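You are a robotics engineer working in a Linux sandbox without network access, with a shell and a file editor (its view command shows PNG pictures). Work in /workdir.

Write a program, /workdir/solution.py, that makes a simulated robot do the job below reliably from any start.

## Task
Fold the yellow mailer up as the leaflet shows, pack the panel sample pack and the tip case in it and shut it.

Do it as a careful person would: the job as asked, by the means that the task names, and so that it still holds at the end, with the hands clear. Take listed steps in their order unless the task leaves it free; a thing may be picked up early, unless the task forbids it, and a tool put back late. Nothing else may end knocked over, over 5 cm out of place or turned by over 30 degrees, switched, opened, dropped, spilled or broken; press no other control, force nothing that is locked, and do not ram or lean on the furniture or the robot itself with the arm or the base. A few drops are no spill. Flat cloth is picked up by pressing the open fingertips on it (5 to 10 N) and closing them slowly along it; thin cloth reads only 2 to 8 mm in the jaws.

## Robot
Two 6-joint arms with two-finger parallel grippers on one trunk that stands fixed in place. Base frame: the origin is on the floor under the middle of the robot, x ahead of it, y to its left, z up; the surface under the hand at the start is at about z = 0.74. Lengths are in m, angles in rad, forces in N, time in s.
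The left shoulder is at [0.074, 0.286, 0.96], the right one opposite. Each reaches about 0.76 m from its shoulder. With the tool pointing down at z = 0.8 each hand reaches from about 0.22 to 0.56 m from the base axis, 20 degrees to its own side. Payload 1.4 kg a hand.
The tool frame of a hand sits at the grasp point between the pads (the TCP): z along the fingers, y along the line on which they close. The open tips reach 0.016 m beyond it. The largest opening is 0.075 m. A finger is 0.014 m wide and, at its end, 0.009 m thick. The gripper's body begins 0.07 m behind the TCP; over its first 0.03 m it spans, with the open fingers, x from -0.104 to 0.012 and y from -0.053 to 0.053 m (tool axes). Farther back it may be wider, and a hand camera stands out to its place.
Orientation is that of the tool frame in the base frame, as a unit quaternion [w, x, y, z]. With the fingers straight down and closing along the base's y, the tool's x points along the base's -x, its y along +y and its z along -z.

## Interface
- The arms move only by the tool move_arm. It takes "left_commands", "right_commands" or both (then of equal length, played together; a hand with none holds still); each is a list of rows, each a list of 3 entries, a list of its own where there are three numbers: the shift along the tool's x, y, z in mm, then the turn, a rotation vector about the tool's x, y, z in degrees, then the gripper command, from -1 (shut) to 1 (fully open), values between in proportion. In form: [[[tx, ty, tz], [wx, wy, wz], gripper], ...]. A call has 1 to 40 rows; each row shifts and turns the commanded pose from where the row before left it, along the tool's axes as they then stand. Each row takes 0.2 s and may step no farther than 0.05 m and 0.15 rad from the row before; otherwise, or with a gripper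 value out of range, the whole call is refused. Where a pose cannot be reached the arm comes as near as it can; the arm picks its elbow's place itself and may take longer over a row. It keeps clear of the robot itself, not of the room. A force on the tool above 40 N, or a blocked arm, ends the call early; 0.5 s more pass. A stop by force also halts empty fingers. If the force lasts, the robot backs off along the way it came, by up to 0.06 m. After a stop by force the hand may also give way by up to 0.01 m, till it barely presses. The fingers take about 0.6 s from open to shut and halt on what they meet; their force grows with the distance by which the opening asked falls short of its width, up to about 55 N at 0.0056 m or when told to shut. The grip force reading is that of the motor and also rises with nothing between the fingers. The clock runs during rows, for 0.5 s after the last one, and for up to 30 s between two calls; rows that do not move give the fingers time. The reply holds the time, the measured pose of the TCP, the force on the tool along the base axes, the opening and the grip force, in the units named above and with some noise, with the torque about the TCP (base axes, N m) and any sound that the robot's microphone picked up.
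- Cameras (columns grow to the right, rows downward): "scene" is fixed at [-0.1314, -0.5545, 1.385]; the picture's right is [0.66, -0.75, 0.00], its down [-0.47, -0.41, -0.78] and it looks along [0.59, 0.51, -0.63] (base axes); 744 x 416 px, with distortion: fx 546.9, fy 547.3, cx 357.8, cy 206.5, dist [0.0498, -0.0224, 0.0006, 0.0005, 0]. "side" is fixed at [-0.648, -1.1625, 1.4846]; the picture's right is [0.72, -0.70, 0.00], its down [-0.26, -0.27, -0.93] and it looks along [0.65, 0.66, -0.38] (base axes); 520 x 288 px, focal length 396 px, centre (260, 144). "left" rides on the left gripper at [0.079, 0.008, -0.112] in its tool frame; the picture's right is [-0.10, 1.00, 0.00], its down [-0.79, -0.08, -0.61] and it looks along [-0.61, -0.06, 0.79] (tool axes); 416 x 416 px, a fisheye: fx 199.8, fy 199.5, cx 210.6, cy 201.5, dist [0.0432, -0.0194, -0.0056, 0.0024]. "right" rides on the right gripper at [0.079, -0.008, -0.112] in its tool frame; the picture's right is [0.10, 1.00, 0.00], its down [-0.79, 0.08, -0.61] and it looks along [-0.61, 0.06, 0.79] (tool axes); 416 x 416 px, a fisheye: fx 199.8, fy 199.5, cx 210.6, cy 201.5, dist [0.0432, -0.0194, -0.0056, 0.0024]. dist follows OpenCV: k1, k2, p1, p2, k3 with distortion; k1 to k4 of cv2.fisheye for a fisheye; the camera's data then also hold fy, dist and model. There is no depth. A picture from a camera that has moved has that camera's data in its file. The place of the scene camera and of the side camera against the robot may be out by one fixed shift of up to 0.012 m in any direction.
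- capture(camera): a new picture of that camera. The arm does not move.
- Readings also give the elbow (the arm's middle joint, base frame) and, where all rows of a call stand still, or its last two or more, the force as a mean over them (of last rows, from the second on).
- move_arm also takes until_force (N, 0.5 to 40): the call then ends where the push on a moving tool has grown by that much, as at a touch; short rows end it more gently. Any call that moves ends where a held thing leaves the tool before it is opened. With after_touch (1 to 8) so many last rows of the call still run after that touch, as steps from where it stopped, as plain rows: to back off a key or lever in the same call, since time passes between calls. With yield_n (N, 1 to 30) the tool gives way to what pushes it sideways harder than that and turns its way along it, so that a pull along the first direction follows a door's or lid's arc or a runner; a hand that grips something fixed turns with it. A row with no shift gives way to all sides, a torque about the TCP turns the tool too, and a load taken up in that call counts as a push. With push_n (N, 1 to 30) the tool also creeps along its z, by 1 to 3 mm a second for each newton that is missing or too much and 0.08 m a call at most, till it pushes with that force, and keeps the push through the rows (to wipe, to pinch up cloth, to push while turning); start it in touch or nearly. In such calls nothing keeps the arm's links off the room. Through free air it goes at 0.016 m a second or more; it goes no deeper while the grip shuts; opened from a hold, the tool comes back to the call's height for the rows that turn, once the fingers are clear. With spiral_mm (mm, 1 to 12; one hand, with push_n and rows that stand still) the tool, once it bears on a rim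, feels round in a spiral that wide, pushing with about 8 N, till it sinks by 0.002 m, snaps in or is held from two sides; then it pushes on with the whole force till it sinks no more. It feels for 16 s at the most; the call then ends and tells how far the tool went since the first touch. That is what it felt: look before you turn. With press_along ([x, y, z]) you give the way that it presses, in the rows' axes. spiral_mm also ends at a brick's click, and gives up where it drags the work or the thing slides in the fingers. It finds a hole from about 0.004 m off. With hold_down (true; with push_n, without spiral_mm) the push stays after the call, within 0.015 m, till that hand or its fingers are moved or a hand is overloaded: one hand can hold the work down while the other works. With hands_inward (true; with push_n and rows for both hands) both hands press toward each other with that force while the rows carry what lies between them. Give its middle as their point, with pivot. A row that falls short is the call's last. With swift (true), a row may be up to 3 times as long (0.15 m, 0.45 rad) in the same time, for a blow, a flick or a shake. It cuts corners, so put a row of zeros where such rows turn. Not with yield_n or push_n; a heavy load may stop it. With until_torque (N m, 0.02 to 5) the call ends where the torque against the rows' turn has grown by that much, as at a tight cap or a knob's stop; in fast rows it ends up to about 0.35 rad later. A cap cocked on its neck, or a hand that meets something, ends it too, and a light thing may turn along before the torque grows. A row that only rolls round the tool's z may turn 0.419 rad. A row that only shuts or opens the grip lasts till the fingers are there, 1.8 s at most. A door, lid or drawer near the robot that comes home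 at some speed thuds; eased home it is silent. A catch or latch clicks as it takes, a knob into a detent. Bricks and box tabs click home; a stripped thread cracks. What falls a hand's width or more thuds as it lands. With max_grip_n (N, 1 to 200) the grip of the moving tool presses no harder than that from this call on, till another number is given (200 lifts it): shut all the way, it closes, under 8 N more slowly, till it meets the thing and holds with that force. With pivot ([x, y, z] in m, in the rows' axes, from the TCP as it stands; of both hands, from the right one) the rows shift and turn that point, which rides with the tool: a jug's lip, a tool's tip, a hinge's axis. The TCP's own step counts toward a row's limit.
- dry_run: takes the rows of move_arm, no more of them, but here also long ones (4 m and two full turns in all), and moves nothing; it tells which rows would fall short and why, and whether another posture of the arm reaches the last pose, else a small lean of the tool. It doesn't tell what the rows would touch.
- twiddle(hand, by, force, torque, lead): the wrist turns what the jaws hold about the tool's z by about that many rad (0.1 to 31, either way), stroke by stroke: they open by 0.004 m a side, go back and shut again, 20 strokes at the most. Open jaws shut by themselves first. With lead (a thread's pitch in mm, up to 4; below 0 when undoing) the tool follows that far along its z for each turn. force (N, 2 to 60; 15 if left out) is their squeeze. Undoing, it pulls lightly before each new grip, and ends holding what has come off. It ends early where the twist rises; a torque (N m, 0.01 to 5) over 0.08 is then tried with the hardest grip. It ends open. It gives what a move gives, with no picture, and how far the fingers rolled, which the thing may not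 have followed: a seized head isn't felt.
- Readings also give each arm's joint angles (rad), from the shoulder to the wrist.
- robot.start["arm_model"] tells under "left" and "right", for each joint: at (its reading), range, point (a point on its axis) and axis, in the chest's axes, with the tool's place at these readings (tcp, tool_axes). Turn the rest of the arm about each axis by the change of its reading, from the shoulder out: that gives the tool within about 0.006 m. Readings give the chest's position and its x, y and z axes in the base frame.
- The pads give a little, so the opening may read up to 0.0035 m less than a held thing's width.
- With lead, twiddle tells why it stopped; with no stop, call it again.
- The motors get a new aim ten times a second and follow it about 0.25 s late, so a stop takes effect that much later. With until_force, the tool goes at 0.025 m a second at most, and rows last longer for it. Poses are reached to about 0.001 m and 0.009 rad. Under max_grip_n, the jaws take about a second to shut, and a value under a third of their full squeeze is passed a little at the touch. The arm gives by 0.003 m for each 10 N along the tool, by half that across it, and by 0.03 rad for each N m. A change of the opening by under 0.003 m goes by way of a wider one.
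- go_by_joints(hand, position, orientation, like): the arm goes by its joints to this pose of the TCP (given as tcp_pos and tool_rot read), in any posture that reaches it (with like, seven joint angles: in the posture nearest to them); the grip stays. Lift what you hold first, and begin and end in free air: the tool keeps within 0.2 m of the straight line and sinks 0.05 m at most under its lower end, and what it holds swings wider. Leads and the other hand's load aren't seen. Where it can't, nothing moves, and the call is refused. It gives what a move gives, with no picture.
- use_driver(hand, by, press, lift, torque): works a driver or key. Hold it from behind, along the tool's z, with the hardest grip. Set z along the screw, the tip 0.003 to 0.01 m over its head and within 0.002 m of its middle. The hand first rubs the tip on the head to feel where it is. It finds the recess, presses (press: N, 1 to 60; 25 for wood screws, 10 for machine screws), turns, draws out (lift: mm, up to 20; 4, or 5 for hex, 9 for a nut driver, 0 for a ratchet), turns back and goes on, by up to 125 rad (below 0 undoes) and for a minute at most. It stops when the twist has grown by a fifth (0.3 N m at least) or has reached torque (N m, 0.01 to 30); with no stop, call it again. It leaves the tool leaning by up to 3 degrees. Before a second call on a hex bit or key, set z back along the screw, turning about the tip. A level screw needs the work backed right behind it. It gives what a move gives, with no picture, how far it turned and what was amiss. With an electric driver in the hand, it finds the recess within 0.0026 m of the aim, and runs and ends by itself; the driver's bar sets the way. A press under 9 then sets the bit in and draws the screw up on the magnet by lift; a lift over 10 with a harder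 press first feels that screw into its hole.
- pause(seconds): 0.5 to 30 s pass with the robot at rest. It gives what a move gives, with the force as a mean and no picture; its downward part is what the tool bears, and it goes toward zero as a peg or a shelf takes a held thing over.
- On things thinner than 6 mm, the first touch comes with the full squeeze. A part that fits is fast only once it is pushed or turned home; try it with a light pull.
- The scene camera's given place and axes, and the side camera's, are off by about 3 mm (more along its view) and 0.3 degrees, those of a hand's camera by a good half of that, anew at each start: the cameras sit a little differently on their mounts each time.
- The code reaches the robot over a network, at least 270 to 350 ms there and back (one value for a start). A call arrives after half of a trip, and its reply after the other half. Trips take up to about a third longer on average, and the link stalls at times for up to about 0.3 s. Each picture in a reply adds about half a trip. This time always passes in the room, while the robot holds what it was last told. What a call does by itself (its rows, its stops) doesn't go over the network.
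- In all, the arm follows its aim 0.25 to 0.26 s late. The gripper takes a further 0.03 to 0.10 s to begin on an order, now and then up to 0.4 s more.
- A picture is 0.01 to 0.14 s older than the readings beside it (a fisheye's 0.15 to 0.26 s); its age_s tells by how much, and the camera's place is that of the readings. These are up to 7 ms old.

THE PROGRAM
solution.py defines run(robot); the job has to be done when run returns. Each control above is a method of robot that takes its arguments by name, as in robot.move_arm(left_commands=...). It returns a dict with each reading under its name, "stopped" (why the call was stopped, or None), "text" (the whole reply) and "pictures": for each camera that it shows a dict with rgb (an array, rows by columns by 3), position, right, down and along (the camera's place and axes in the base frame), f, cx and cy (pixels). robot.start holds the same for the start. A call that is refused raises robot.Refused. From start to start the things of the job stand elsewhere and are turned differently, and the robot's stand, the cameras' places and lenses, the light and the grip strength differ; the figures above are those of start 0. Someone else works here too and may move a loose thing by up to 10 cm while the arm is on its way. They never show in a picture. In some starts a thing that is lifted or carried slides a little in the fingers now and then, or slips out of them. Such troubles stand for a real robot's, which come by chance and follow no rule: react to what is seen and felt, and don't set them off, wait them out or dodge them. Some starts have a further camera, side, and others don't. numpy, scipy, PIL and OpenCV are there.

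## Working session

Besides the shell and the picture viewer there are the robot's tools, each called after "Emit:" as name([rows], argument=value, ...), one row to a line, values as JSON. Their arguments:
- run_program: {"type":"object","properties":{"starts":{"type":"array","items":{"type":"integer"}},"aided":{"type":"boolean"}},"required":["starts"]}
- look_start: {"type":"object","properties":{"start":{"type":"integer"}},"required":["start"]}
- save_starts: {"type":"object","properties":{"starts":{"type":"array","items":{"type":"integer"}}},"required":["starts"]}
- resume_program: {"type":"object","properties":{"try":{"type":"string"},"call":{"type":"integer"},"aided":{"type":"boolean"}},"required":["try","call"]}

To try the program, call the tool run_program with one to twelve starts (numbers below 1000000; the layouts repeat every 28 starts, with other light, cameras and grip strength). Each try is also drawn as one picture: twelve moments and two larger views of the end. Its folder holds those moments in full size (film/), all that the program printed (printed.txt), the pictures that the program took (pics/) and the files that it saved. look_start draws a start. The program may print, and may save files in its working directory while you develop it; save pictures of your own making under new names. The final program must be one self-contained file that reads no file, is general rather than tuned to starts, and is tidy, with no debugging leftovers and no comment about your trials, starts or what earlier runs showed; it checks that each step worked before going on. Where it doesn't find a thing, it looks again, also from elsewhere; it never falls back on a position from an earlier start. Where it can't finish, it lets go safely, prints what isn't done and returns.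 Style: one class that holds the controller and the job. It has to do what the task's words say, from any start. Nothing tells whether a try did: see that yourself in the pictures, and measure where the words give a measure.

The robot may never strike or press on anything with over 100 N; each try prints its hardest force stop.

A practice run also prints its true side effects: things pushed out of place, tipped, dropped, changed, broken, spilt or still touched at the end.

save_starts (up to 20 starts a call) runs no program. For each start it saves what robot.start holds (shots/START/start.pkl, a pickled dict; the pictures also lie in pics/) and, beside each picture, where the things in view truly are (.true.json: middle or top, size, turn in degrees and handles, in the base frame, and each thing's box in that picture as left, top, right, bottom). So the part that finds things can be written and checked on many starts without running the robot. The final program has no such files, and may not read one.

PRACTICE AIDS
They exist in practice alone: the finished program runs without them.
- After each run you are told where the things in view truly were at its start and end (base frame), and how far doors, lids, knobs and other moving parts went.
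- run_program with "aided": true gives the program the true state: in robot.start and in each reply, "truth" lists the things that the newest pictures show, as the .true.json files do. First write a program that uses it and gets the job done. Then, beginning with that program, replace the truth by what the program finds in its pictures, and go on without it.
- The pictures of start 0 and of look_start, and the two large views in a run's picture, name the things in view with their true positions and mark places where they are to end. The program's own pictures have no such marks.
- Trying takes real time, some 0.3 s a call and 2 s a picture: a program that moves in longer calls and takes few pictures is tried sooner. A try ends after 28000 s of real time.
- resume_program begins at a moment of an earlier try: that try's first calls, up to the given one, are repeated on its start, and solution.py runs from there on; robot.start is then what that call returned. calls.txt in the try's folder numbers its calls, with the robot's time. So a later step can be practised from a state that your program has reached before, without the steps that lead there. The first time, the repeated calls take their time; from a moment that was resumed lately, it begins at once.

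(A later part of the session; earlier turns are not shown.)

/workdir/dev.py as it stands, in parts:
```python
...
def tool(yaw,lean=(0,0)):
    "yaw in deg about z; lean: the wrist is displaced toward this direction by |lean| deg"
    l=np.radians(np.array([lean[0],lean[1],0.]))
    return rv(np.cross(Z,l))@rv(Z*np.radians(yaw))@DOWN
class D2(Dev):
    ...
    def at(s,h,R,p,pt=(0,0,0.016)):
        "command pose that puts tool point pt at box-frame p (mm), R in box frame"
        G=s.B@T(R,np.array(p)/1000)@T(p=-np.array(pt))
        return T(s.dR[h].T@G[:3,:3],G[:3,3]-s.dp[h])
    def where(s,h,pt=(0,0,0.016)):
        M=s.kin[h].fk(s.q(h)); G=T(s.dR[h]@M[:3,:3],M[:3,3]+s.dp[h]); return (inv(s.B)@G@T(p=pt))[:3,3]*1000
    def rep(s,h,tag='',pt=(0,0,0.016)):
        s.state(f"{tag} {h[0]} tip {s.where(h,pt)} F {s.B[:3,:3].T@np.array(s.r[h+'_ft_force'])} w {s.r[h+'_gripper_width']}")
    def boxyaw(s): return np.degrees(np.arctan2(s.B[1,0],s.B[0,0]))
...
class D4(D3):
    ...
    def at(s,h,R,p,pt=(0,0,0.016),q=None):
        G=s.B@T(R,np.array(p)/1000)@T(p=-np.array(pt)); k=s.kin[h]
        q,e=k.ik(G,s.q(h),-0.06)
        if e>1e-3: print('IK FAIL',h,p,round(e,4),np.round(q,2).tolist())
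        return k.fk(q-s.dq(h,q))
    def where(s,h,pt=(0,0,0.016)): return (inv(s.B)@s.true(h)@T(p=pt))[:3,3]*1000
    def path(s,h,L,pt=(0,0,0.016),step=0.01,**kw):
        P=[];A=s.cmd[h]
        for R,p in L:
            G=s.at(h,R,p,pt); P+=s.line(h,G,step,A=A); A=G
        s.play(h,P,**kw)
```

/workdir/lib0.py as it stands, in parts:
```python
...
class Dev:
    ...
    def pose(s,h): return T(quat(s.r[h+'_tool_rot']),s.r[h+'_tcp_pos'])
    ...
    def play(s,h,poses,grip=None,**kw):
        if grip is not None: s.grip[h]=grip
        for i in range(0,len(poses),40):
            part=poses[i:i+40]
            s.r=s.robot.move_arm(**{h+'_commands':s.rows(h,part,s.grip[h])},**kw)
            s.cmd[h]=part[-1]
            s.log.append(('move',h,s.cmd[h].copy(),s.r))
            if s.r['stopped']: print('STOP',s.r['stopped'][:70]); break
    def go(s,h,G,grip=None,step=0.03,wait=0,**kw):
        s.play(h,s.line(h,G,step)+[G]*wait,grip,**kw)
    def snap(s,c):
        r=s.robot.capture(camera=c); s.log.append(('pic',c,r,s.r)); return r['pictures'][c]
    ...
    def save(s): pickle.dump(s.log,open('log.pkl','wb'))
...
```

View /workdir/runs/010_start6/film.png

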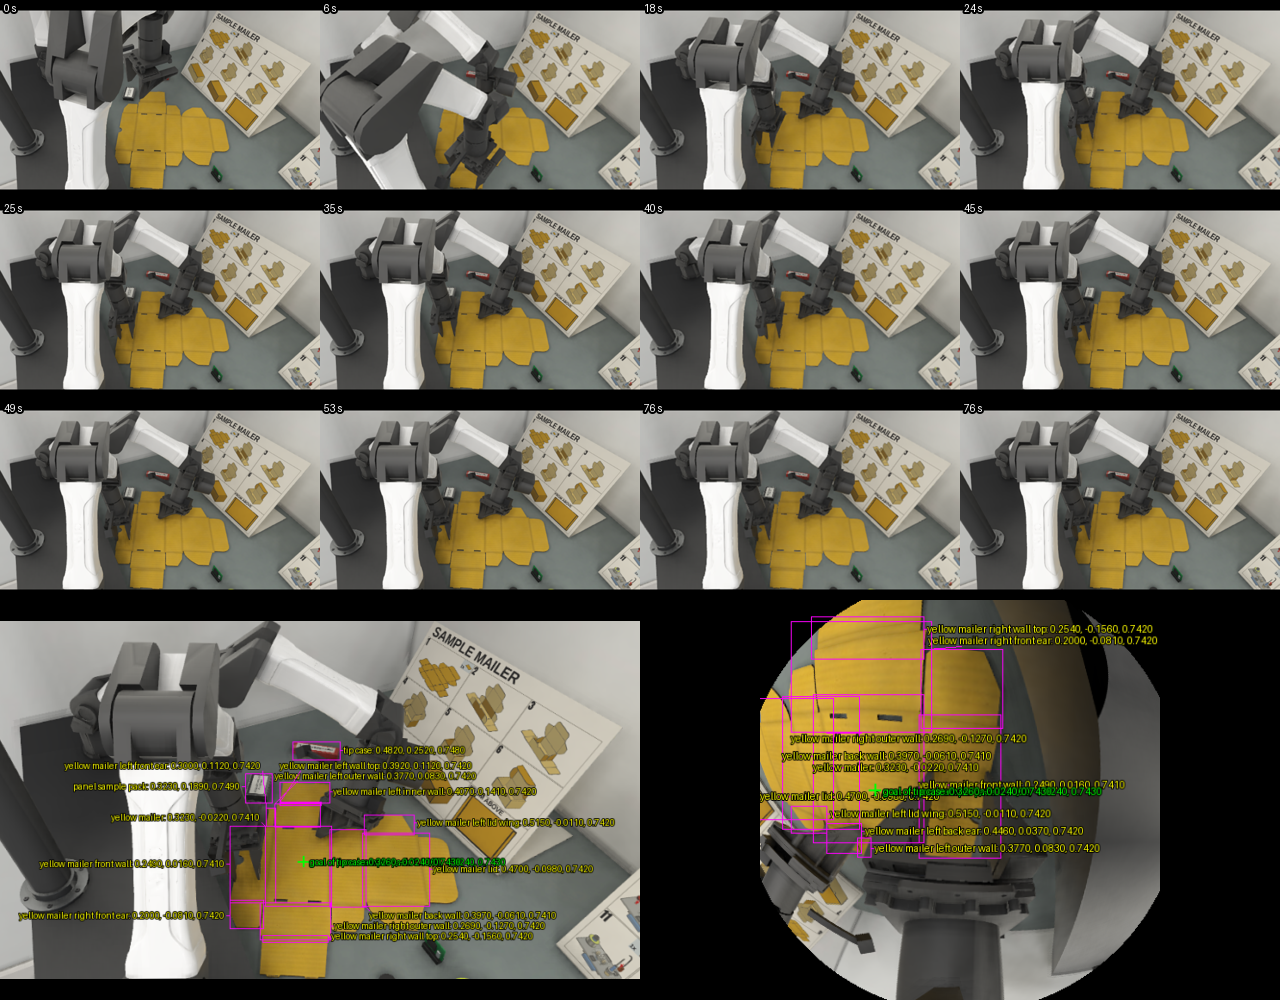

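```bash
cd /workdir; python3 - <<'E'
s=open('lib0.py').read()
s=s.replace("            if s.r['stopped']:","            for k,v in s.r.items():\n                if 'out of reach' in k: print('SHORT',v); s.cmd[h]=s.pose(h)\n            if s.r['stopped']: s.cmd[h]=s.pose(h)\n            if s.r['stopped']:")
open('lib0.py','w').write(s)
E
cat > solution.py <<'E'
import sys; sys.path.insert(0,'/workdir')
from dev import *
def run(robot):
  d=D4(robot,'006',5); h='right'; y0=-d.boxyaw()
  try:
    RL=tool(y0-60,(-25,10))
    d.path('left',[(tool(y0-30),(-20,0,20)),(RL,(-70,0,20)),(RL,(-70,0,6))]); d.path('left',[(RL,(-70,0,-14))],step=0.004); d.rep('left')
    R=tool(90,(10,0)); pt=(0,-0.02,0.016); g=0.04/0.075*2-1; 
    d.path(h,[(R,(216,0,30))],pt,step=0.03,grip=g)
    d.path(h,[(R,(216,0,8))],pt); d.go(h,d.at(h,R,(216,0,-6),pt),step=0.002,until_force=3); z0=d.where(h,pt)[2]; d.rep(h,'down',pt); d.cmd[h]=d.pose(h)
    d.path(h,[(R,(198,0,z0))],pt,step=0.003); d.rep(h,'in',pt); d.snap(h)
    def arc(a,r): a=np.radians(a); return (88+r*np.cos(a),0,z0+r*np.sin(a))
    for a,r in ((5,110),(10,110),(20,108),(30,105),(40,100),(45,85),(45,60)):
        d.path(h,[(R,arc(a,r))],pt,step=0.004); d.rep(h,f'arc {a}',pt)
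    d.snap('scene'); d.snap(h)
    d.path(h,[(R,(220,0,30))],pt); d.rep(h,'release',pt)
  finally: d.save()
E
```

```text
(no output)
```

Emit:
resume_program(try="006_start6", call=5, aided=true)

```text
start 6: the program ran to its end; ended at 41 s after 17 calls; force stops 0; side effects: sb box is still touched; picture: runs/011_start6/film.png
truly, at the start (base frame, m): yellow mailer middle [0.323, -0.022, 0.741], turned -117.0 degrees; panel sample pack middle [0.323, 0.189, 0.749], turned 59.0 degrees; yellow mailer inside top [0.327, -0.024, 0.743], turned -117.0 degrees; tip case middle [0.482, 0.252, 0.748], turned -38.0 degrees; yellow mailer right front ear middle [0.2, -0.081, 0.741], turned to -0.0 degrees (shut 90.0, open 0.0); yellow mailer front wall middle [0.249, 0.016, 0.741], turned to 0.0 degrees (shut 90.0, open 0.0); yellow mailer right outer wall middle [0.269, -0.127, 0.741], turned to -0.0 degrees (shut 90.0, open 0.0); yellow mailer right wall top middle [0.254, -0.156, 0.741], turned to 0.0 degrees (shut 90.0, open 0.0); yellow mailer left front ear middle [0.3, 0.112, 0.741], turned to -0.0 degrees (shut 90.0, open 0.0); yellow mailer right back ear middle [0.346, -0.156, 0.741], turned to 0.0 degrees (shut 90.0, open 0.0); yellow mailer back wall middle [0.397, -0.061, 0.741], turned to -0.0 degrees (shut 90.0, open 0.0); yellow mailer right inner wall middle [0.239, -0.185, 0.741], turned to 0.0 degrees (shut 90.0, open 0.0); yellow mailer left wall top middle [0.392, 0.112, 0.741], turned to 0.0 degrees (shut 90.0, open 0.0); yellow mailer left inner wall middle [0.407, 0.141, 0.741], turned to 0.0 degrees (shut 90.0, open 0.0); yellow mailer left outer wall middle [0.377, 0.083, 0.741], turned to -0.0 degrees (shut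 90.0, open 0.0); yellow mailer left back ear middle [0.446, 0.037, 0.741], turned to 0.0 degrees (shut 90.0, open 0.0)
truly, at the end (base frame, m): yellow mailer middle [0.323, -0.022, 0.741], turned -117.0 degrees; panel sample pack middle [0.323, 0.189, 0.749], turned 59.0 degrees; yellow mailer inside top [0.326, -0.024, 0.743], turned -117.0 degrees; tip case middle [0.482, 0.252, 0.748], turned -38.0 degrees; yellow mailer left outer wall middle [0.377, 0.083, 0.742], turned to 0.0 degrees (shut 90.0, open 0.0); yellow mailer right inner wall middle [0.239, -0.185, 0.742], turned to 0.0 degrees (shut 90.0, open 0.0); yellow mailer right wall top middle [0.254, -0.156, 0.742], turned to 0.0 degrees (shut 90.0, open 0.0); yellow mailer left wall top middle [0.392, 0.112, 0.742], turned to -0.0 degrees (shut 90.0, open 0.0); yellow mailer left back ear middle [0.446, 0.037, 0.742], turned to 0.0 degrees (shut 90.0, open 0.0); yellow mailer left front ear middle [0.3, 0.112, 0.742], turned to 0.0 degrees (shut 90.0, open 0.0); yellow mailer right outer wall middle [0.269, -0.127, 0.742], turned to 0.0 degrees (shut 90.0, open 0.0); yellow mailer left inner wall middle [0.407, 0.14, 0.742], turned to -0.0 degrees (shut 90.0, open 0.0); yellow mailer back wall middle [0.397, -0.061, 0.742], turned to 0.0 degrees (shut 90.0, open 0.0); yellow mailer front wall middle [0.249, 0.016, 0.742], turned to 0.0 degrees (shut 90.0, open 0.0); brake disc middle [0.245, -0.315, 0.744], turned -90.0 degrees; yellow mailer right front ear middle [0.2, -0.081, 0.742], turned to -0.0 degrees (shut 90.0, open 0.0)
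truly, parts that move: yellow mailer right front ear turns from 90 (shut) to 0 (open) degrees: -0 at the start, -0 to -0 on the way, 0 at the end; yellow mailer front wall turns from 90 (shut) to 0 (open) degrees: 0 at the start, 0 to 0 on the way, 0 at the end; yellow mailer right outer wall turns from 90 (shut) to 0 (open) degrees: -0 at the start, -0 to -0 on the way, -0 at the end; yellow mailer right wall top turns from 90 (shut) to 0 (open) degrees: 0 at the start, 0 to 0 on the way, -0 at the end; yellow mailer left front ear turns from 90 (shut) to 0 (open) degrees: -0 at the start, -0 to -0 on the way, 0 at the end; yellow mailer right back ear turns from 90 (shut) to 0 (open) degrees: 0 at the start, 0 to 0 on the way, 0 at the end; yellow mailer back wall turns from 90 (shut) to 0 (open) degrees: -0 at the start, -0 to -0 on the way, 0 at the end; yellow mailer right inner wall turns from 90 (shut) to 0 (open) degrees: 0 at the start, 0 to 0 on the way, -0 at the end
 l tip [-68.3  -1.6  -0.6] F [-3.5  4.  22.1] w 0.0 #7 box [323. -22.] -117 tilt 0 
STOP stopped in row 7 (right hand): the force on the tool changed by as muc
down r tip [216.5   0.6   0.4] F [0.3 1.  9.4] w 0.0397 #10 box [323. -22.] -117 tilt 0 
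in r tip [214.2  -0.3  -0.4] F [ 7.4  5.2 21.6] w 0.0406 #11 box [323. -22.] -117 tilt 0 
arc 5 r tip [198.2  -0.8   7. ] F [-1.9  2.  -1.9] w 0.0401 #13 box [323. -22.] -117 tilt 0 
arc 10 r tip [195.9   0.6  17.1] F [-0.1 -0.2 -2.6] w 0.0401 #14 box [323. -22.] -117 tilt 0 
arc 20 r tip [189.    0.8  35.1] F [ 0.4  0.2 -2.4] w 0.0401 #15 box [323. -22.] -117 tilt 0 
arc 30 r tip [178.9   1.   49.8] F [-1.3  0.5 -2.6] w 0.0401 #16 box [323. -22.] -117 tilt 0 
arc 40 r tip [164.3   0.1  61.5] F [ 1.5 -0.7 -1.1] w 0.0401 #17 box [323. -22.] -117 tilt 0 
arc 45 r tip [147.5  -0.9  58.8] F [ 3.7 -0.7  0.8] w 0.0401 #18 box [323. -22.] -117 tilt 0 
arc 45 r tip [130.   -2.3  42.1] F [ 2.  -0.6  0.8] w 0.0401 #19 box [323. -22.] -117 tilt 0 
release r tip [219.7  -0.7  28.4] F [-1.2  0.5 -2.9] w 0.0401 #22 box [323. -22.] -117 tilt 0
```

```bash
cd /workdir; cat > solution.py <<'E'
import sys; sys.path.insert(0,'/workdir')
from dev import *
def run(robot):
  d=D4(robot,'011',7); h='right'; y0=-d.boxyaw()
  try:
    R=tool(90,(5,0)); pt=(0,-0.0375,0.016); g=1
    def arc(a,r): a=np.radians(a); return (88+r*np.cos(a),0,z0+r*np.sin(a))
    for k in range(2):
      d.path(h,[(R,(215,0,30))],pt,step=0.03,grip=g)
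      d.path(h,[(R,(215,0,6))],pt); d.go(h,d.at(h,R,(215,0,-6),pt),step=0.001,until_force=2); z0=d.where(h,pt)[2]; d.rep(h,'down',pt); d.cmd[h]=d.pose(h)
      d.path(h,[(R,(198,0,z0+0.5))],pt,step=0.003); d.rep(h,'in',pt); d.snap(h)
      for a,r in ((5,110),(10,110),(20,108),(30,105),(40,100),(45,85),(45,60)):
        d.path(h,[(R,arc(a,r))],pt,step=0.004); d.rep(h,f'arc {a}',pt)
        if d.ang['Row']<2: break
      else: break
    d.snap('scene'); d.snap(h)
    d.path(h,[(R,(220,0,30))],pt); d.rep(h,'release',pt)
  finally: d.save()
E
```

```text
(no output)
```

Emit:
resume_program(try="011_start6", call=7, aided=true)

```text
start 6: the program ran to its end; ended at 35 s after 15 calls; force stops 0; side effects: sb box is still touched; picture: runs/012_start6/film.png
truly, at the start (base frame, m): yellow mailer middle [0.323, -0.022, 0.741], turned -117.0 degrees; panel sample pack middle [0.323, 0.189, 0.749], turned 59.0 degrees; yellow mailer inside top [0.327, -0.024, 0.743], turned -117.0 degrees; tip case middle [0.482, 0.252, 0.748], turned -38.0 degrees; yellow mailer right front ear middle [0.2, -0.081, 0.741], turned to -0.0 degrees (shut 90.0, open 0.0); yellow mailer front wall middle [0.249, 0.016, 0.741], turned to 0.0 degrees (shut 90.0, open 0.0); yellow mailer right outer wall middle [0.269, -0.127, 0.741], turned to -0.0 degrees (shut 90.0, open 0.0); yellow mailer right wall top middle [0.254, -0.156, 0.741], turned to 0.0 degrees (shut 90.0, open 0.0); yellow mailer left front ear middle [0.3, 0.112, 0.741], turned to -0.0 degrees (shut 90.0, open 0.0); yellow mailer right back ear middle [0.346, -0.156, 0.741], turned to 0.0 degrees (shut 90.0, open 0.0); yellow mailer back wall middle [0.397, -0.061, 0.741], turned to -0.0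 degrees (shut 90.0, open 0.0); yellow mailer right inner wall middle [0.239, -0.185, 0.741], turned to 0.0 degrees (shut 90.0, open 0.0); yellow mailer left wall top middle [0.392, 0.112, 0.741], turned to 0.0 degrees (shut 90.0, open 0.0); yellow mailer left inner wall middle [0.407, 0.141, 0.741], turned to 0.0 degrees (shut 90.0, open 0.0); yellow mailer left outer wall middle [0.377, 0.083, 0.741], turned to -0.0 degrees (shut 90.0, open 0.0); yellow mailer left back ear middle [0.446, 0.037, 0.741], turned to 0.0 degrees (shut 90.0, open 0.0)
truly, at the end (base frame, m): yellow mailer middle [0.323, -0.022, 0.741], turned -117.0 degrees; panel sample pack middle [0.323, 0.189, 0.749], turned 59.0 degrees; yellow mailer inside top [0.327, -0.024, 0.743], turned -117.0 degrees; tip case middle [0.482, 0.252, 0.748], turned -38.0 degrees; yellow mailer left outer wall middle [0.377, 0.083, 0.742], turned to 0.0 degrees (shut 90.0, open 0.0); yellow mailer right inner wall middle [0.239, -0.185, 0.741], turned to 0.0 degrees (shut 90.0, open 0.0); yellow mailer right wall top middle [0.254, -0.156, 0.741], turned to -0.0 degrees (shut 90.0, open 0.0); yellow mailer left wall top middle [0.392, 0.112, 0.742], turned to -0.0 degrees (shut 90.0, open 0.0); yellow mailer right outer wall middle [0.269, -0.127, 0.741], turned to -0.0 degrees (shut 90.0, open 0.0); yellow mailer left back ear middle [0.446, 0.037, 0.742], turned to 0.0 degrees (shut 90.0, open 0.0); yellow mailer left front ear middle [0.3, 0.112, 0.742], turned to 0.0 degrees (shut 90.0, open 0.0); yellow mailer left inner wall middle [0.407, 0.14, 0.742], turned to -0.0 degrees (shut 90.0, open 0.0); yellow mailer back wall middle [0.397, -0.061, 0.742], turned to 0.0 degrees (shut 90.0, open 0.0); yellow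 mailer front wall middle [0.249, 0.016, 0.742], turned to 0.0 degrees (shut 90.0, open 0.0); yellow mailer right back ear middle [0.346, -0.156, 0.742], turned to -0.0 degrees (shut 90.0, open 0.0); yellow mailer right front ear middle [0.2, -0.081, 0.742], turned to -0.0 degrees (shut 90.0, open 0.0)
truly, parts that move: yellow mailer right front ear turns from 90 (shut) to 0 (open) degrees: -0 at the start, -0 to -0 on the way, 0 at the end; yellow mailer front wall turns from 90 (shut) to 0 (open) degrees: 0 at the start, 0 to 0 on the way, 0 at the end; yellow mailer right outer wall turns from 90 (shut) to 0 (open) degrees: -0 at the start, -0 to -0 on the way, -0 at the end; yellow mailer right wall top turns from 90 (shut) to 0 (open) degrees: 0 at the start, 0 to 0 on the way, -0 at the end; yellow mailer left front ear turns from 90 (shut) to 0 (open) degrees: -0 at the start, -0 to -0 on the way, 0 at the end; yellow mailer right back ear turns from 90 (shut) to 0 (open) degrees: 0 at the start, 0 to 0 on the way, 0 at the end; yellow mailer back wall turns from 90 (shut) to 0 (open) degrees: -0 at the start, -0 to -0 on the way, 0 at the end; yellow mailer right inner wall turns from 90 (shut) to 0 (open) degrees: 0 at the start, 0 to 0 on the way, 0 at the end
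STOP stopped in row 3 (right hand): the force on the tool changed by as muc
down r tip [215.3   1.5   6.2] F [-0.1 -0.7 -2.1] w 0.0752 #10 box [323. -22.] -117 tilt 0 
in r tip [197.5   2.    6.4] F [ 1.8 -1.   1.3] w 0.0752 #11 box [323. -22.] -117 tilt 0 
arc 5 r tip [197.    1.3  14.4] F [ 1.2  0.1 -1.9] w 0.0752 #13 box [323. -22.] -117 tilt 0 
STOP stopped in row 2 (right hand): the force on the tool changed by as muc
down r tip [214.7   0.4   4.2] F [ 0.   0.  -1.6] w 0.0752 #16 box [323. -22.] -117 tilt 0 
in r tip [197.7   1.1   5.7] F [2.9 0.4 1.1] w 0.0752 #17 box [323. -22.] -117 tilt 0 
arc 5 r tip [197.5   0.2  14.4] F [-1.   0.9 -2.2] w 0.0752 #19 box [323. -22.] -117 tilt 0 
release r tip [219.6   1.2  30.7] F [-2.4  1.  -1. ] w 0.0752 #22 box [323. -22.] -117 tilt 0
```

```bash
cd /workdir; ls; cat lib0.py; cat dev.py; cat solution.py
```

```text
__pycache__
cal.pkl
cal1.py
cal2.py
cal3.py
cal4.py
cal6.pkl
cam.py
dev.py
e1.py
flat.py
geo.py
last.sh
lib0.py
mask1.py
pics
runs
shots
solution.py
start0
tmpl.py
tmpl2.py
v
import numpy as np, pickle, os
from scipy.spatial.transform import Rotation as Rot
def rv(v): return Rot.from_rotvec(v).as_matrix()
def logR(R): return Rot.from_matrix(R).as_rotvec()
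def T(R=np.eye(3),p=(0,0,0)):
    M=np.eye(4); M[:3,:3]=R; M[:3,3]=p; return M
def inv(M): return T(M[:3,:3].T,-M[:3,:3].T@M[:3,3])
DOWN=np.diag([-1.,1,-1])
J=[0,1,3,4,5,6]
class Kin:
    def __init__(s,m,chest=(0,0,0.96)):
        s.at=np.array(m['at'])[J]; s.rng=np.array(m['range'])[J]
        s.pt=np.array(m['point'])[J]+chest; s.ax=np.array(m['axis'])[J]; s.ax/=np.linalg.norm(s.ax,axis=1)[:,None]
        U,_,V=np.linalg.svd(np.array(m['tool_axes']).T)
        s.T0=T(U@V,np.array(m['tcp'])+chest)
        s.K=[np.array([[0,-a[2],a[1]],[a[2],0,-a[0]],[-a[1],a[0],0]]) for a in s.ax]
    def fk(s,q,jac=False):
        M=np.eye(4); A=[];P=[]
        for i in range(6):
            A.append(M[:3,:3]@s.ax[i]); P.append(M[:3,:3]@s.pt[i]+M[:3,3])
            d=q[i]-s.at[i]; R=np.eye(3)+np.sin(d)*s.K[i]+(1-np.cos(d))*s.K[i]@s.K[i]
            M=M@T(R,s.pt[i]-R@s.pt[i])
        M=M@s.T0
        if not jac: return M
        A=np.array(A);P=np.array(P)
        return M,np.vstack([np.cross(A,M[:3,3]-P).T,A.T]),P
    def ik(s,G,q,margin=0.02,it=40):
        q=np.array(q,float)
        for _ in range(it):
            M,Jm,_p=s.fk(q,True)
            e=np.r_[G[:3,3]-M[:3,3],logR(G[:3,:3]@M[:3,:3].T)]
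            w=np.array([1,1,1,.2,.2,.2])
            if np.linalg.norm(e*w)<2e-5: break
            Jw=Jm*w[:,None]
            dq=np.linalg.solve(Jw.T@Jw+1e-5*np.eye(6),Jw.T@(e*w))
            dq*=min(1,0.4/np.abs(dq).max())
            q=np.clip(q+dq,s.rng[:,0]+margin,s.rng[:,1]-margin)
        return q,np.linalg.norm(e*w)
def quat(q): return Rot.from_quat([q[1],q[2],q[3],q[0]]).as_matrix()
def interp(A,B,t): return T(A[:3,:3]@rv(t*logR(A[:3,:3].T@B[:3,:3])),A[:3,3]+t*(B[:3,3]-A[:3,3]))
class Dev:
    def __init__(s,robot):
        s.robot=robot; s.r=robot.start; s.log=[]
        s.kin={h:Kin(robot.start['arm_model'][h]) for h in ('left','right')}
        s.cmd={h:s.pose(h) for h in s.kin}; s.grip={h:1. for h in s.kin}
        s.log.append(('start',dict(robot.start)))
    def pose(s,h): return T(quat(s.r[h+'_tool_rot']),s.r[h+'_tcp_pos'])
    def q(s,h): return np.array(s.r[h+'_joint angles'])[J]
    def rows(s,h,poses,grip):
        out=[];c=s.cmd[h]
        for P in poses:
            D=inv(c)@P; out.append([(D[:3,3]*1000).tolist(),np.degrees(logR(D[:3,:3])).tolist(),float(grip)]); c=P
        return out
    def line(s,h,G,step=0.03,astep=0.12,A=None):
        A=s.cmd[h] if A is None else A; D=inv(A)@G
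        n=max(1,int(np.ceil(max(np.linalg.norm(D[:3,3])/step,np.linalg.norm(logR(D[:3,:3]))/astep))))
        return [interp(A,G,(i+1)/n) for i in range(n)]
    def play(s,h,poses,grip=None,**kw):
        if grip is not None: s.grip[h]=grip
        for i in range(0,len(poses),40):
            part=poses[i:i+40]
            s.r=s.robot.move_arm(**{h+'_commands':s.rows(h,part,s.grip[h])},**kw)
            s.cmd[h]=part[-1]
            s.log.append(('move',h,s.cmd[h].copy(),s.r))
            for k,v in s.r.items():
                if 'out of reach' in k: print('SHORT',v); s.cmd[h]=s.pose(h)
            if s.r['stopped']: s.cmd[h]=s.pose(h)
            if s.r['stopped']: print('STOP',s.r['stopped'][:70]); break
    def go(s,h,G,grip=None,step=0.03,wait=0,**kw):
        s.play(h,s.line(h,G,step)+[G]*wait,grip,**kw)
    def snap(s,c):
        r=s.robot.capture(camera=c); s.log.append(('pic',c,r,s.r)); return r['pictures'][c]
    def show(s,h,tag=''):
        M=s.pose(h); C=s.cmd[h]; qc,_=s.kin[h].ik(C,s.q(h),0)
        print(tag,h[0],'t',s.r['t'],'p',np.round(M[:3,3]*1000,1),'err',np.round((M[:3,3]-C[:3,3])*1000,1),'dq',np.round((s.q(h)-qc)*1000).astype(int),'F',s.r[h+'_ft_force'])
    def save(s): pickle.dump(s.log,open('log.pkl','wb'))
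def grav(kin,q):
    M,Jm,P=kin.fk(q,True); A=Jm[3:].T
    ms=[(1.5,(P[1]+P[2])/2,1),(1.0,(P[2]+P[3])/2,2),(.45,(P[3]+P[4])/2,3),(.4,P[5],4),(.6,(M@[-.044,0,-.09,1])[:3],5)]
    tau=np.zeros(6)
    for m,c,k in ms:
        d=c-P[:k+1]; tau[:k+1]+=-9.8*m*(A[:k+1,0]*d[:,1]-A[:k+1,1]*d[:,0])
    return tau
import sys; sys.path.insert(0,'/workdir')
from flat import *
np.set_printoptions(suppress=True,precision=1,linewidth=200)
Z=np.array([0,0,1.])
SHORT={'front wall':'F','back wall':'B','lid':'lid','tuck flap':'tuck'}
for s_ in ('left','right'):
    for a_,b_ in {'front ear':'fe','back ear':'be','outer wall':'ow','wall top':'top','inner wall':'iw','lid wing':'wing'}.items(): SHORT[s_+' '+a_]=s_[0].upper()+b_
def tool(yaw,lean=(0,0)):
    "yaw in deg about z; lean: the wrist is displaced toward this direction by |lean| deg"
    l=np.radians(np.array([lean[0],lean[1],0.]))
    return rv(np.cross(Z,l))@rv(Z*np.radians(yaw))@DOWN
class D2(Dev):
    def __init__(s,robot):
        super().__init__(robot); s.dp={h:np.zeros(3) for h in s.kin}; s.dR={h:np.eye(3) for h in s.kin}; s.ang={}; s.B=None; s.th={}; s.truth(robot.start)
    def truth(s,r):
        for t in r.get('truth',[]):
            s.th[t['name']]=t
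            if t['name']=='yellow mailer': s.B=T(rv(Z*np.radians(t['yaw'])),(t['centre'][0],t['centre'][1],0.74)); s.tilt=t['tilt']
            elif 'now' in t: s.ang[SHORT[t['name'][14:]]]=t['now']
    def state(s,tag=''):
        s.truth(s.r); print(tag,'#%d'%s.ncall(),'box',s.B[:2,3]*1000,round(np.degrees(np.arctan2(s.B[1,0],s.B[0,0]))),'tilt',s.tilt,' '.join(f'{k}={v:.1f}' for k,v in s.ang.items() if abs(v)>=0.6))
    def ncall(s): return len(s.log)-1
    def sight(s,h,keep=True):
        p=s.snap(h); s.truth(s.log[-1][2]); C,e,n=fitflat(p,s.B@T(p=(0,0,0.0015)),handmask(p,h,s.r[h+'_gripper_width']))
        M=s.kin[h].fk(s.q(h)); X=T((inv(s.pose(h))@camT(p))[:3,:3],(0.079,0.008 if h=='left' else -0.008,-0.112)); Mt=C@inv(X)
        if keep: s.dp[h]=Mt[:3,3]-M[:3,3]; s.dR[h]=Mt[:3,:3]@M[:3,:3].T
        print('sight',h[0],round(e,2),n,'tcp in box',(inv(s.B)@Mt)[:3,3]*1000,'dp',(Mt-M)[:3,3]*1000,np.degrees(logR(Mt[:3,:3]@M[:3,:3].T)))
        return Mt
    def at(s,h,R,p,pt=(0,0,0.016)):
        "command pose that puts tool point pt at box-frame p (mm), R in box frame"
        G=s.B@T(R,np.array(p)/1000)@T(p=-np.array(pt))
        return T(s.dR[h].T@G[:3,:3],G[:3,3]-s.dp[h])
    def where(s,h,pt=(0,0,0.016)):
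        M=s.kin[h].fk(s.q(h)); G=T(s.dR[h]@M[:3,:3],M[:3,3]+s.dp[h]); return (inv(s.B)@G@T(p=pt))[:3,3]*1000
    def rep(s,h,tag='',pt=(0,0,0.016)):
        s.state(f"{tag} {h[0]} tip {s.where(h,pt)} F {s.B[:3,:3].T@np.array(s.r[h+'_ft_force'])} w {s.r[h+'_gripper_width']}")
    def boxyaw(s): return np.degrees(np.arctan2(s.B[1,0],s.B[0,0]))
import glob,copy
class D3(D2):
    def __init__(s,robot,run=None,call=None):
        s.n0=0
        if run is None: super().__init__(robot); s.keep(); return
        S=pickle.load(open(glob.glob(f'/workdir/runs/{run}*/state.pkl')[0],'rb'))
        s.robot=robot; s.r=robot.start; s.log=[('start',dict(robot.start))]; s.n0=call
        s.__dict__.update(copy.deepcopy(S[call])); s.states=S; s.truth(robot.start)
        if 't' not in s.r: s.r=s.last
    def keep(s):
        if not hasattr(s,'states'): s.states={}
        s.last={k:v for k,v in s.r.items() if k!='pictures'}
        s.states[s.ncall()]=copy.deepcopy({k:getattr(s,k) for k in ('kin','cmd','grip','dp','dR','ang','B','th','tilt','last')})
    def ncall(s): return len(s.log)-1+s.n0
    def play(s,*a,**k): super().play(*a,**k); s.truth(s.r); s.keep()
    def sight(s,*a,**k): M=super().sight(*a,**k); s.keep(); return M
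    def snap(s,c): p=super().snap(c); s.truth(s.log[-1][2]); s.keep(); return p
    def save(s): super().save(); pickle.dump(s.states,open('state.pkl','wb'))
CAL=pickle.load(open('/workdir/cal6.pkl','rb'))
class D4(D3):
    def dq(s,h,q): y=CAL[h]; return y[:6]+y[12:18]*grav(s.kin[h],q)
    def true(s,h): q=s.q(h); return s.kin[h].fk(q+s.dq(h,q))
    def at(s,h,R,p,pt=(0,0,0.016),q=None):
        G=s.B@T(R,np.array(p)/1000)@T(p=-np.array(pt)); k=s.kin[h]
        q,e=k.ik(G,s.q(h),-0.06)
        if e>1e-3: print('IK FAIL',h,p,round(e,4),np.round(q,2).tolist())
        return k.fk(q-s.dq(h,q))
    def where(s,h,pt=(0,0,0.016)): return (inv(s.B)@s.true(h)@T(p=pt))[:3,3]*1000
    def path(s,h,L,pt=(0,0,0.016),step=0.01,**kw):
        P=[];A=s.cmd[h]
        for R,p in L:
            G=s.at(h,R,p,pt); P+=s.line(h,G,step,A=A); A=G
        s.play(h,P,**kw)
import sys; sys.path.insert(0,'/workdir')
from dev import *
def run(robot):
  d=D4(robot,'011',7); h='right'; y0=-d.boxyaw()
  try:
    R=tool(90,(5,0)); pt=(0,-0.0375,0.016); g=1
    def arc(a,r): a=np.radians(a); return (88+r*np.cos(a),0,z0+r*np.sin(a))
    for k in range(2):
      d.path(h,[(R,(215,0,30))],pt,step=0.03,grip=g)
      d.path(h,[(R,(215,0,6))],pt); d.go(h,d.at(h,R,(215,0,-6),pt),step=0.001,until_force=2); z0=d.where(h,pt)[2]; d.rep(h,'down',pt); d.cmd[h]=d.pose(h)
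      d.path(h,[(R,(198,0,z0+0.5))],pt,step=0.003); d.rep(h,'in',pt); d.snap(h)
      for a,r in ((5,110),(10,110),(20,108),(30,105),(40,100),(45,85),(45,60)):
        d.path(h,[(R,arc(a,r))],pt,step=0.004); d.rep(h,f'arc {a}',pt)
        if d.ang['Row']<2: break
      else: break
    d.snap('scene'); d.snap(h)
    d.path(h,[(R,(220,0,30))],pt); d.rep(h,'release',pt)
  finally: d.save()
```

```bash
cd /workdir; cat cam.py flat.py cal4.py; ls runs; ls v; cat last.sh
```

```text
import numpy as np, cv2
def project(p,P):
    P=np.asarray(P,float); d=P-np.asarray(p['position'])
    x=d@np.asarray(p['right']); y=d@np.asarray(p['down']); z=d@np.asarray(p['along'])
    f=p['f']; fy=p.get('fy',f); m=p.get('model')
    if m=='fisheye':
        r=np.hypot(x,y)+1e-12; th=np.arctan2(r,z); k=p['dist']; t2=th*th
        td=th*(1+t2*(k[0]+t2*(k[1]+t2*(k[2]+t2*k[3]))))
        return np.stack([f*x/r*td+p['cx'],fy*y/r*td+p['cy']],-1), th<1.3
    zz=np.maximum(z,1e-3); a=x/zz;b=y/zz; r2=a*a+b*b
    if m=='radial':
        k1,k2,p1,p2,k3=p['dist']; g=1+r2*(k1+r2*(k2+r2*k3))
        a,b=a*g+2*p1*a*b+p2*(r2+2*a*a), b*g+p1*(r2+2*b*b)+2*p2*a*b
    return np.stack([f*a+p['cx'],fy*b+p['cy']],-1),(z>0.05)&(r2<1.2)
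def ortho(p,X,Y,z):
    uv,ok=project(p,np.stack([X,Y,np.full_like(X,z)],-1))
    uv[~ok]=-10
    return cv2.remap(p['rgb'],uv[...,0].astype('f4'),uv[...,1].astype('f4'),cv2.INTER_CUBIC)
import numpy as np
from scipy.optimize import least_squares
from scipy.ndimage import map_coordinates, gaussian_filter
from cam import project
from lib0 import *
half=[(0,271.2),(52,271.2),(60,269.7),(66.2,265.4),(70.5,259),(72,251),(72,220),None,(80,211),(126.3,194.5),(126.3,160),(115,143),(105,131),(95,122.5),None,(88,110.8),(110,109.5),(134,96.5),(134,60),None,(136,55.3),(147,55.3),None,(150,51),(211,48),(211,39),None,(211,16),(211,-16),None,(211,-39),(211,-48),(150,-51),None,(147,-55.3),(136,-55.3),None,(134,-60),(134,-96.5),(110,-109.5),(88,-110.8),None,(83,-112.4),(12,-112.4),None,
(79.3,39),(79.3,18),None,(83.7,18),(83.7,39),None,(79.3,-18),(79.3,-39),None,(83.7,-39),(83.7,-18)]
def samples(half,step=5):
    P=[];N=[]
    for a,b in zip(half[:-1],half[1:]):
        if a is None or b is None: continue
        a=np.array(a,float);b=np.array(b,float);l=np.linalg.norm(b-a);n=max(1,int(l/step));t=(b-a)/l
        for i in range(n):
            p=a+(b-a)*(i+.5)/n; nn=np.array([-t[1],t[0]])
            for s in (1,-1): P.append([s*p[0],p[1],1.]);N.append([s*nn[0],nn[1],0])
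    return np.array(P)/1000,np.array(N)
FP,FN=samples(half)
def yel(rgb):
    f=rgb.astype('f4'); return (f[...,0]+f[...,1])/2-f[...,2]
def camT(p):
    U,_,V=np.linalg.svd(np.c_[p['right'],p['down'],p['along']]); return T(U@V,p['position'])
def withT(p,M):
    q=dict(p); q['right'],q['down'],q['along'],q['position']=M[:3].T; return q
def nudge(M,x): return T(rv(x[3:])@M[:3,:3],M[:3,3]+x[:3])
import cv2
def handmask(p,h,width):
    m=np.zeros(p['rgb'].shape[:2],'u1'); sg=1 if h=='left' else -1
    q=dict(p); q.update(position=np.array([.079,.008*sg,-.112]),right=np.array([-.102*sg,.995,0]),down=np.array([-.786,-.08*sg,-.613]),along=np.array([-.61,-.063*sg,.79]))
    for s in (1,-1):
        w=width/2
        V=np.array([(x,s*(w+y),z) for x,y,z in [(.006,-.001,.018),(.006,.005,.018),(-.008,-.001,.018),(-.008,.005,.018),(.012,-.001,-.06),(.012,.022,-.06),(.01,.017,-.035),(-.06,-.002,-.06),(-.06,.02,-.06)]])
        cv2.fillConvexPoly(m,cv2.convexHull(project(q,V)[0].astype('i4')),1)
    cv2.fillConvexPoly(m,np.int32([(100,258),(320,258),(320,330),(280,415),(145,415),(100,330)]),1)
    yy,xx=np.indices(m.shape); m[np.hypot(xx-208,yy-208)>214]=1; m[:3]=1;m[-3:]=1;m[:,:3]=1;m[:,-3:]=1
    return cv2.dilate(m,np.ones((5,5),'u1'))>0
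def fitflat(p,B,mask,P=FP,N=FN):
    "true camera pose given the mailer pose B"
    y=gaussian_filter(yel(p['rgb']),0.6); x=np.zeros(6); C=inv(B)@camT(p)
    for rad in (24,16,12,8,5,3,3):
        q=withT(p,nudge(C,x)); uv,ok=project(q,P); t=project(q,P+1e-4*np.c_[N[:,1],-N[:,0],N[:,2]])[0]-uv; n=np.c_[-t[:,1],t[:,0]]; n/=np.linalg.norm(n,axis=1)[:,None]
        n*=np.sign(((project(q,P+1e-4*N)[0]-uv)*n).sum(1))[:,None]
        s=np.arange(-rad,rad+.01,.25); S=uv[:,None]+s[None,:,None]*n[:,None]
        v=map_coordinates(y,[S[...,1],S[...,0]],order=1); g=v[:,:-4]-v[:,4:]; hid=map_coordinates(mask.astype('u1'),[S[...,1],S[...,0]],order=0,cval=1)>0; g[hid[:,2:-2]]=0; ok&=~hid[:,len(s)//2]; k=g.argmax(1); gm=g.max(1); d=s[k+2]
        ok&=(gm>12)
        tg=uv+d[:,None]*n
        f=lambda x:np.r_[((project(withT(p,nudge(C,x)),P[ok])[0]-tg[ok])*n[ok]).sum(1),x[:3]/0.005,x[3:]/0.05]
        r=least_squares(f,x,loss='cauchy',f_scale=max(.5,rad/5),x_scale=[.01]*3+[.05]*3); x=r.x
    fitflat.data=(P[ok],tg[ok],n[ok]); fitflat.J=r.jac
    return B@nudge(C,x),np.median(np.abs(r.fun)),ok.sum()
from flat import *
np.set_printoptions(suppress=True,precision=1,linewidth=170)
out=pickle.load(open('cal.pkl','rb')); run='007_start6'; P={}
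for h in ('right','left'):
  kin,B,D=out[run,h]
  for d in D: d['tau']=grav(kin,d['q'])
  sig=np.r_[[.04]*6,[.001]*3,[.003]*3,[.004,.004,.004,.02,.02,.004]]
  def res(y,raw=False):
    R=[]
    for d in D:
        G=kin.fk(d['q']+y[:6]+y[12:18]*d['tau'])@T(rv(y[9:12]),y[6:9]); Mt=d['Mt']
        R.append(np.r_[(Mt-G)[:3,3]/.001,logR(Mt[:3,:3]@G[:3,:3].T)/.005])
    return np.array(R) if raw else np.r_[np.ravel(R),y/sig]
  r=least_squares(res,np.zeros(18),x_scale=sig); R=res(r.x,True); P[h]=r.x
  print(h,np.round(np.sqrt((R**2).mean(0))*[1,1,1,.286,.286,.286],2).tolist(),r.x*1000)
pickle.dump(P,open('cal6.pkl','wb'))
003_start6
004_start6
005_start6
006_start6
007_start32
007_start6
008_start6
009_start6
010_start6
011_start6
012_start6
a.png
left.png
m0.png
m1.png
right.png
#!/bin/bash
# print the part of the latest run's log that the tool reply cuts off
f=$(ls -d /workdir/runs/* | tail -1)/printed.txt; n=$(stat -c %s $f); if [ $n -gt 1900 ]; then head -c $((n-1700)) $f | cut -c1-${1:-170}; fi; echo; date
```

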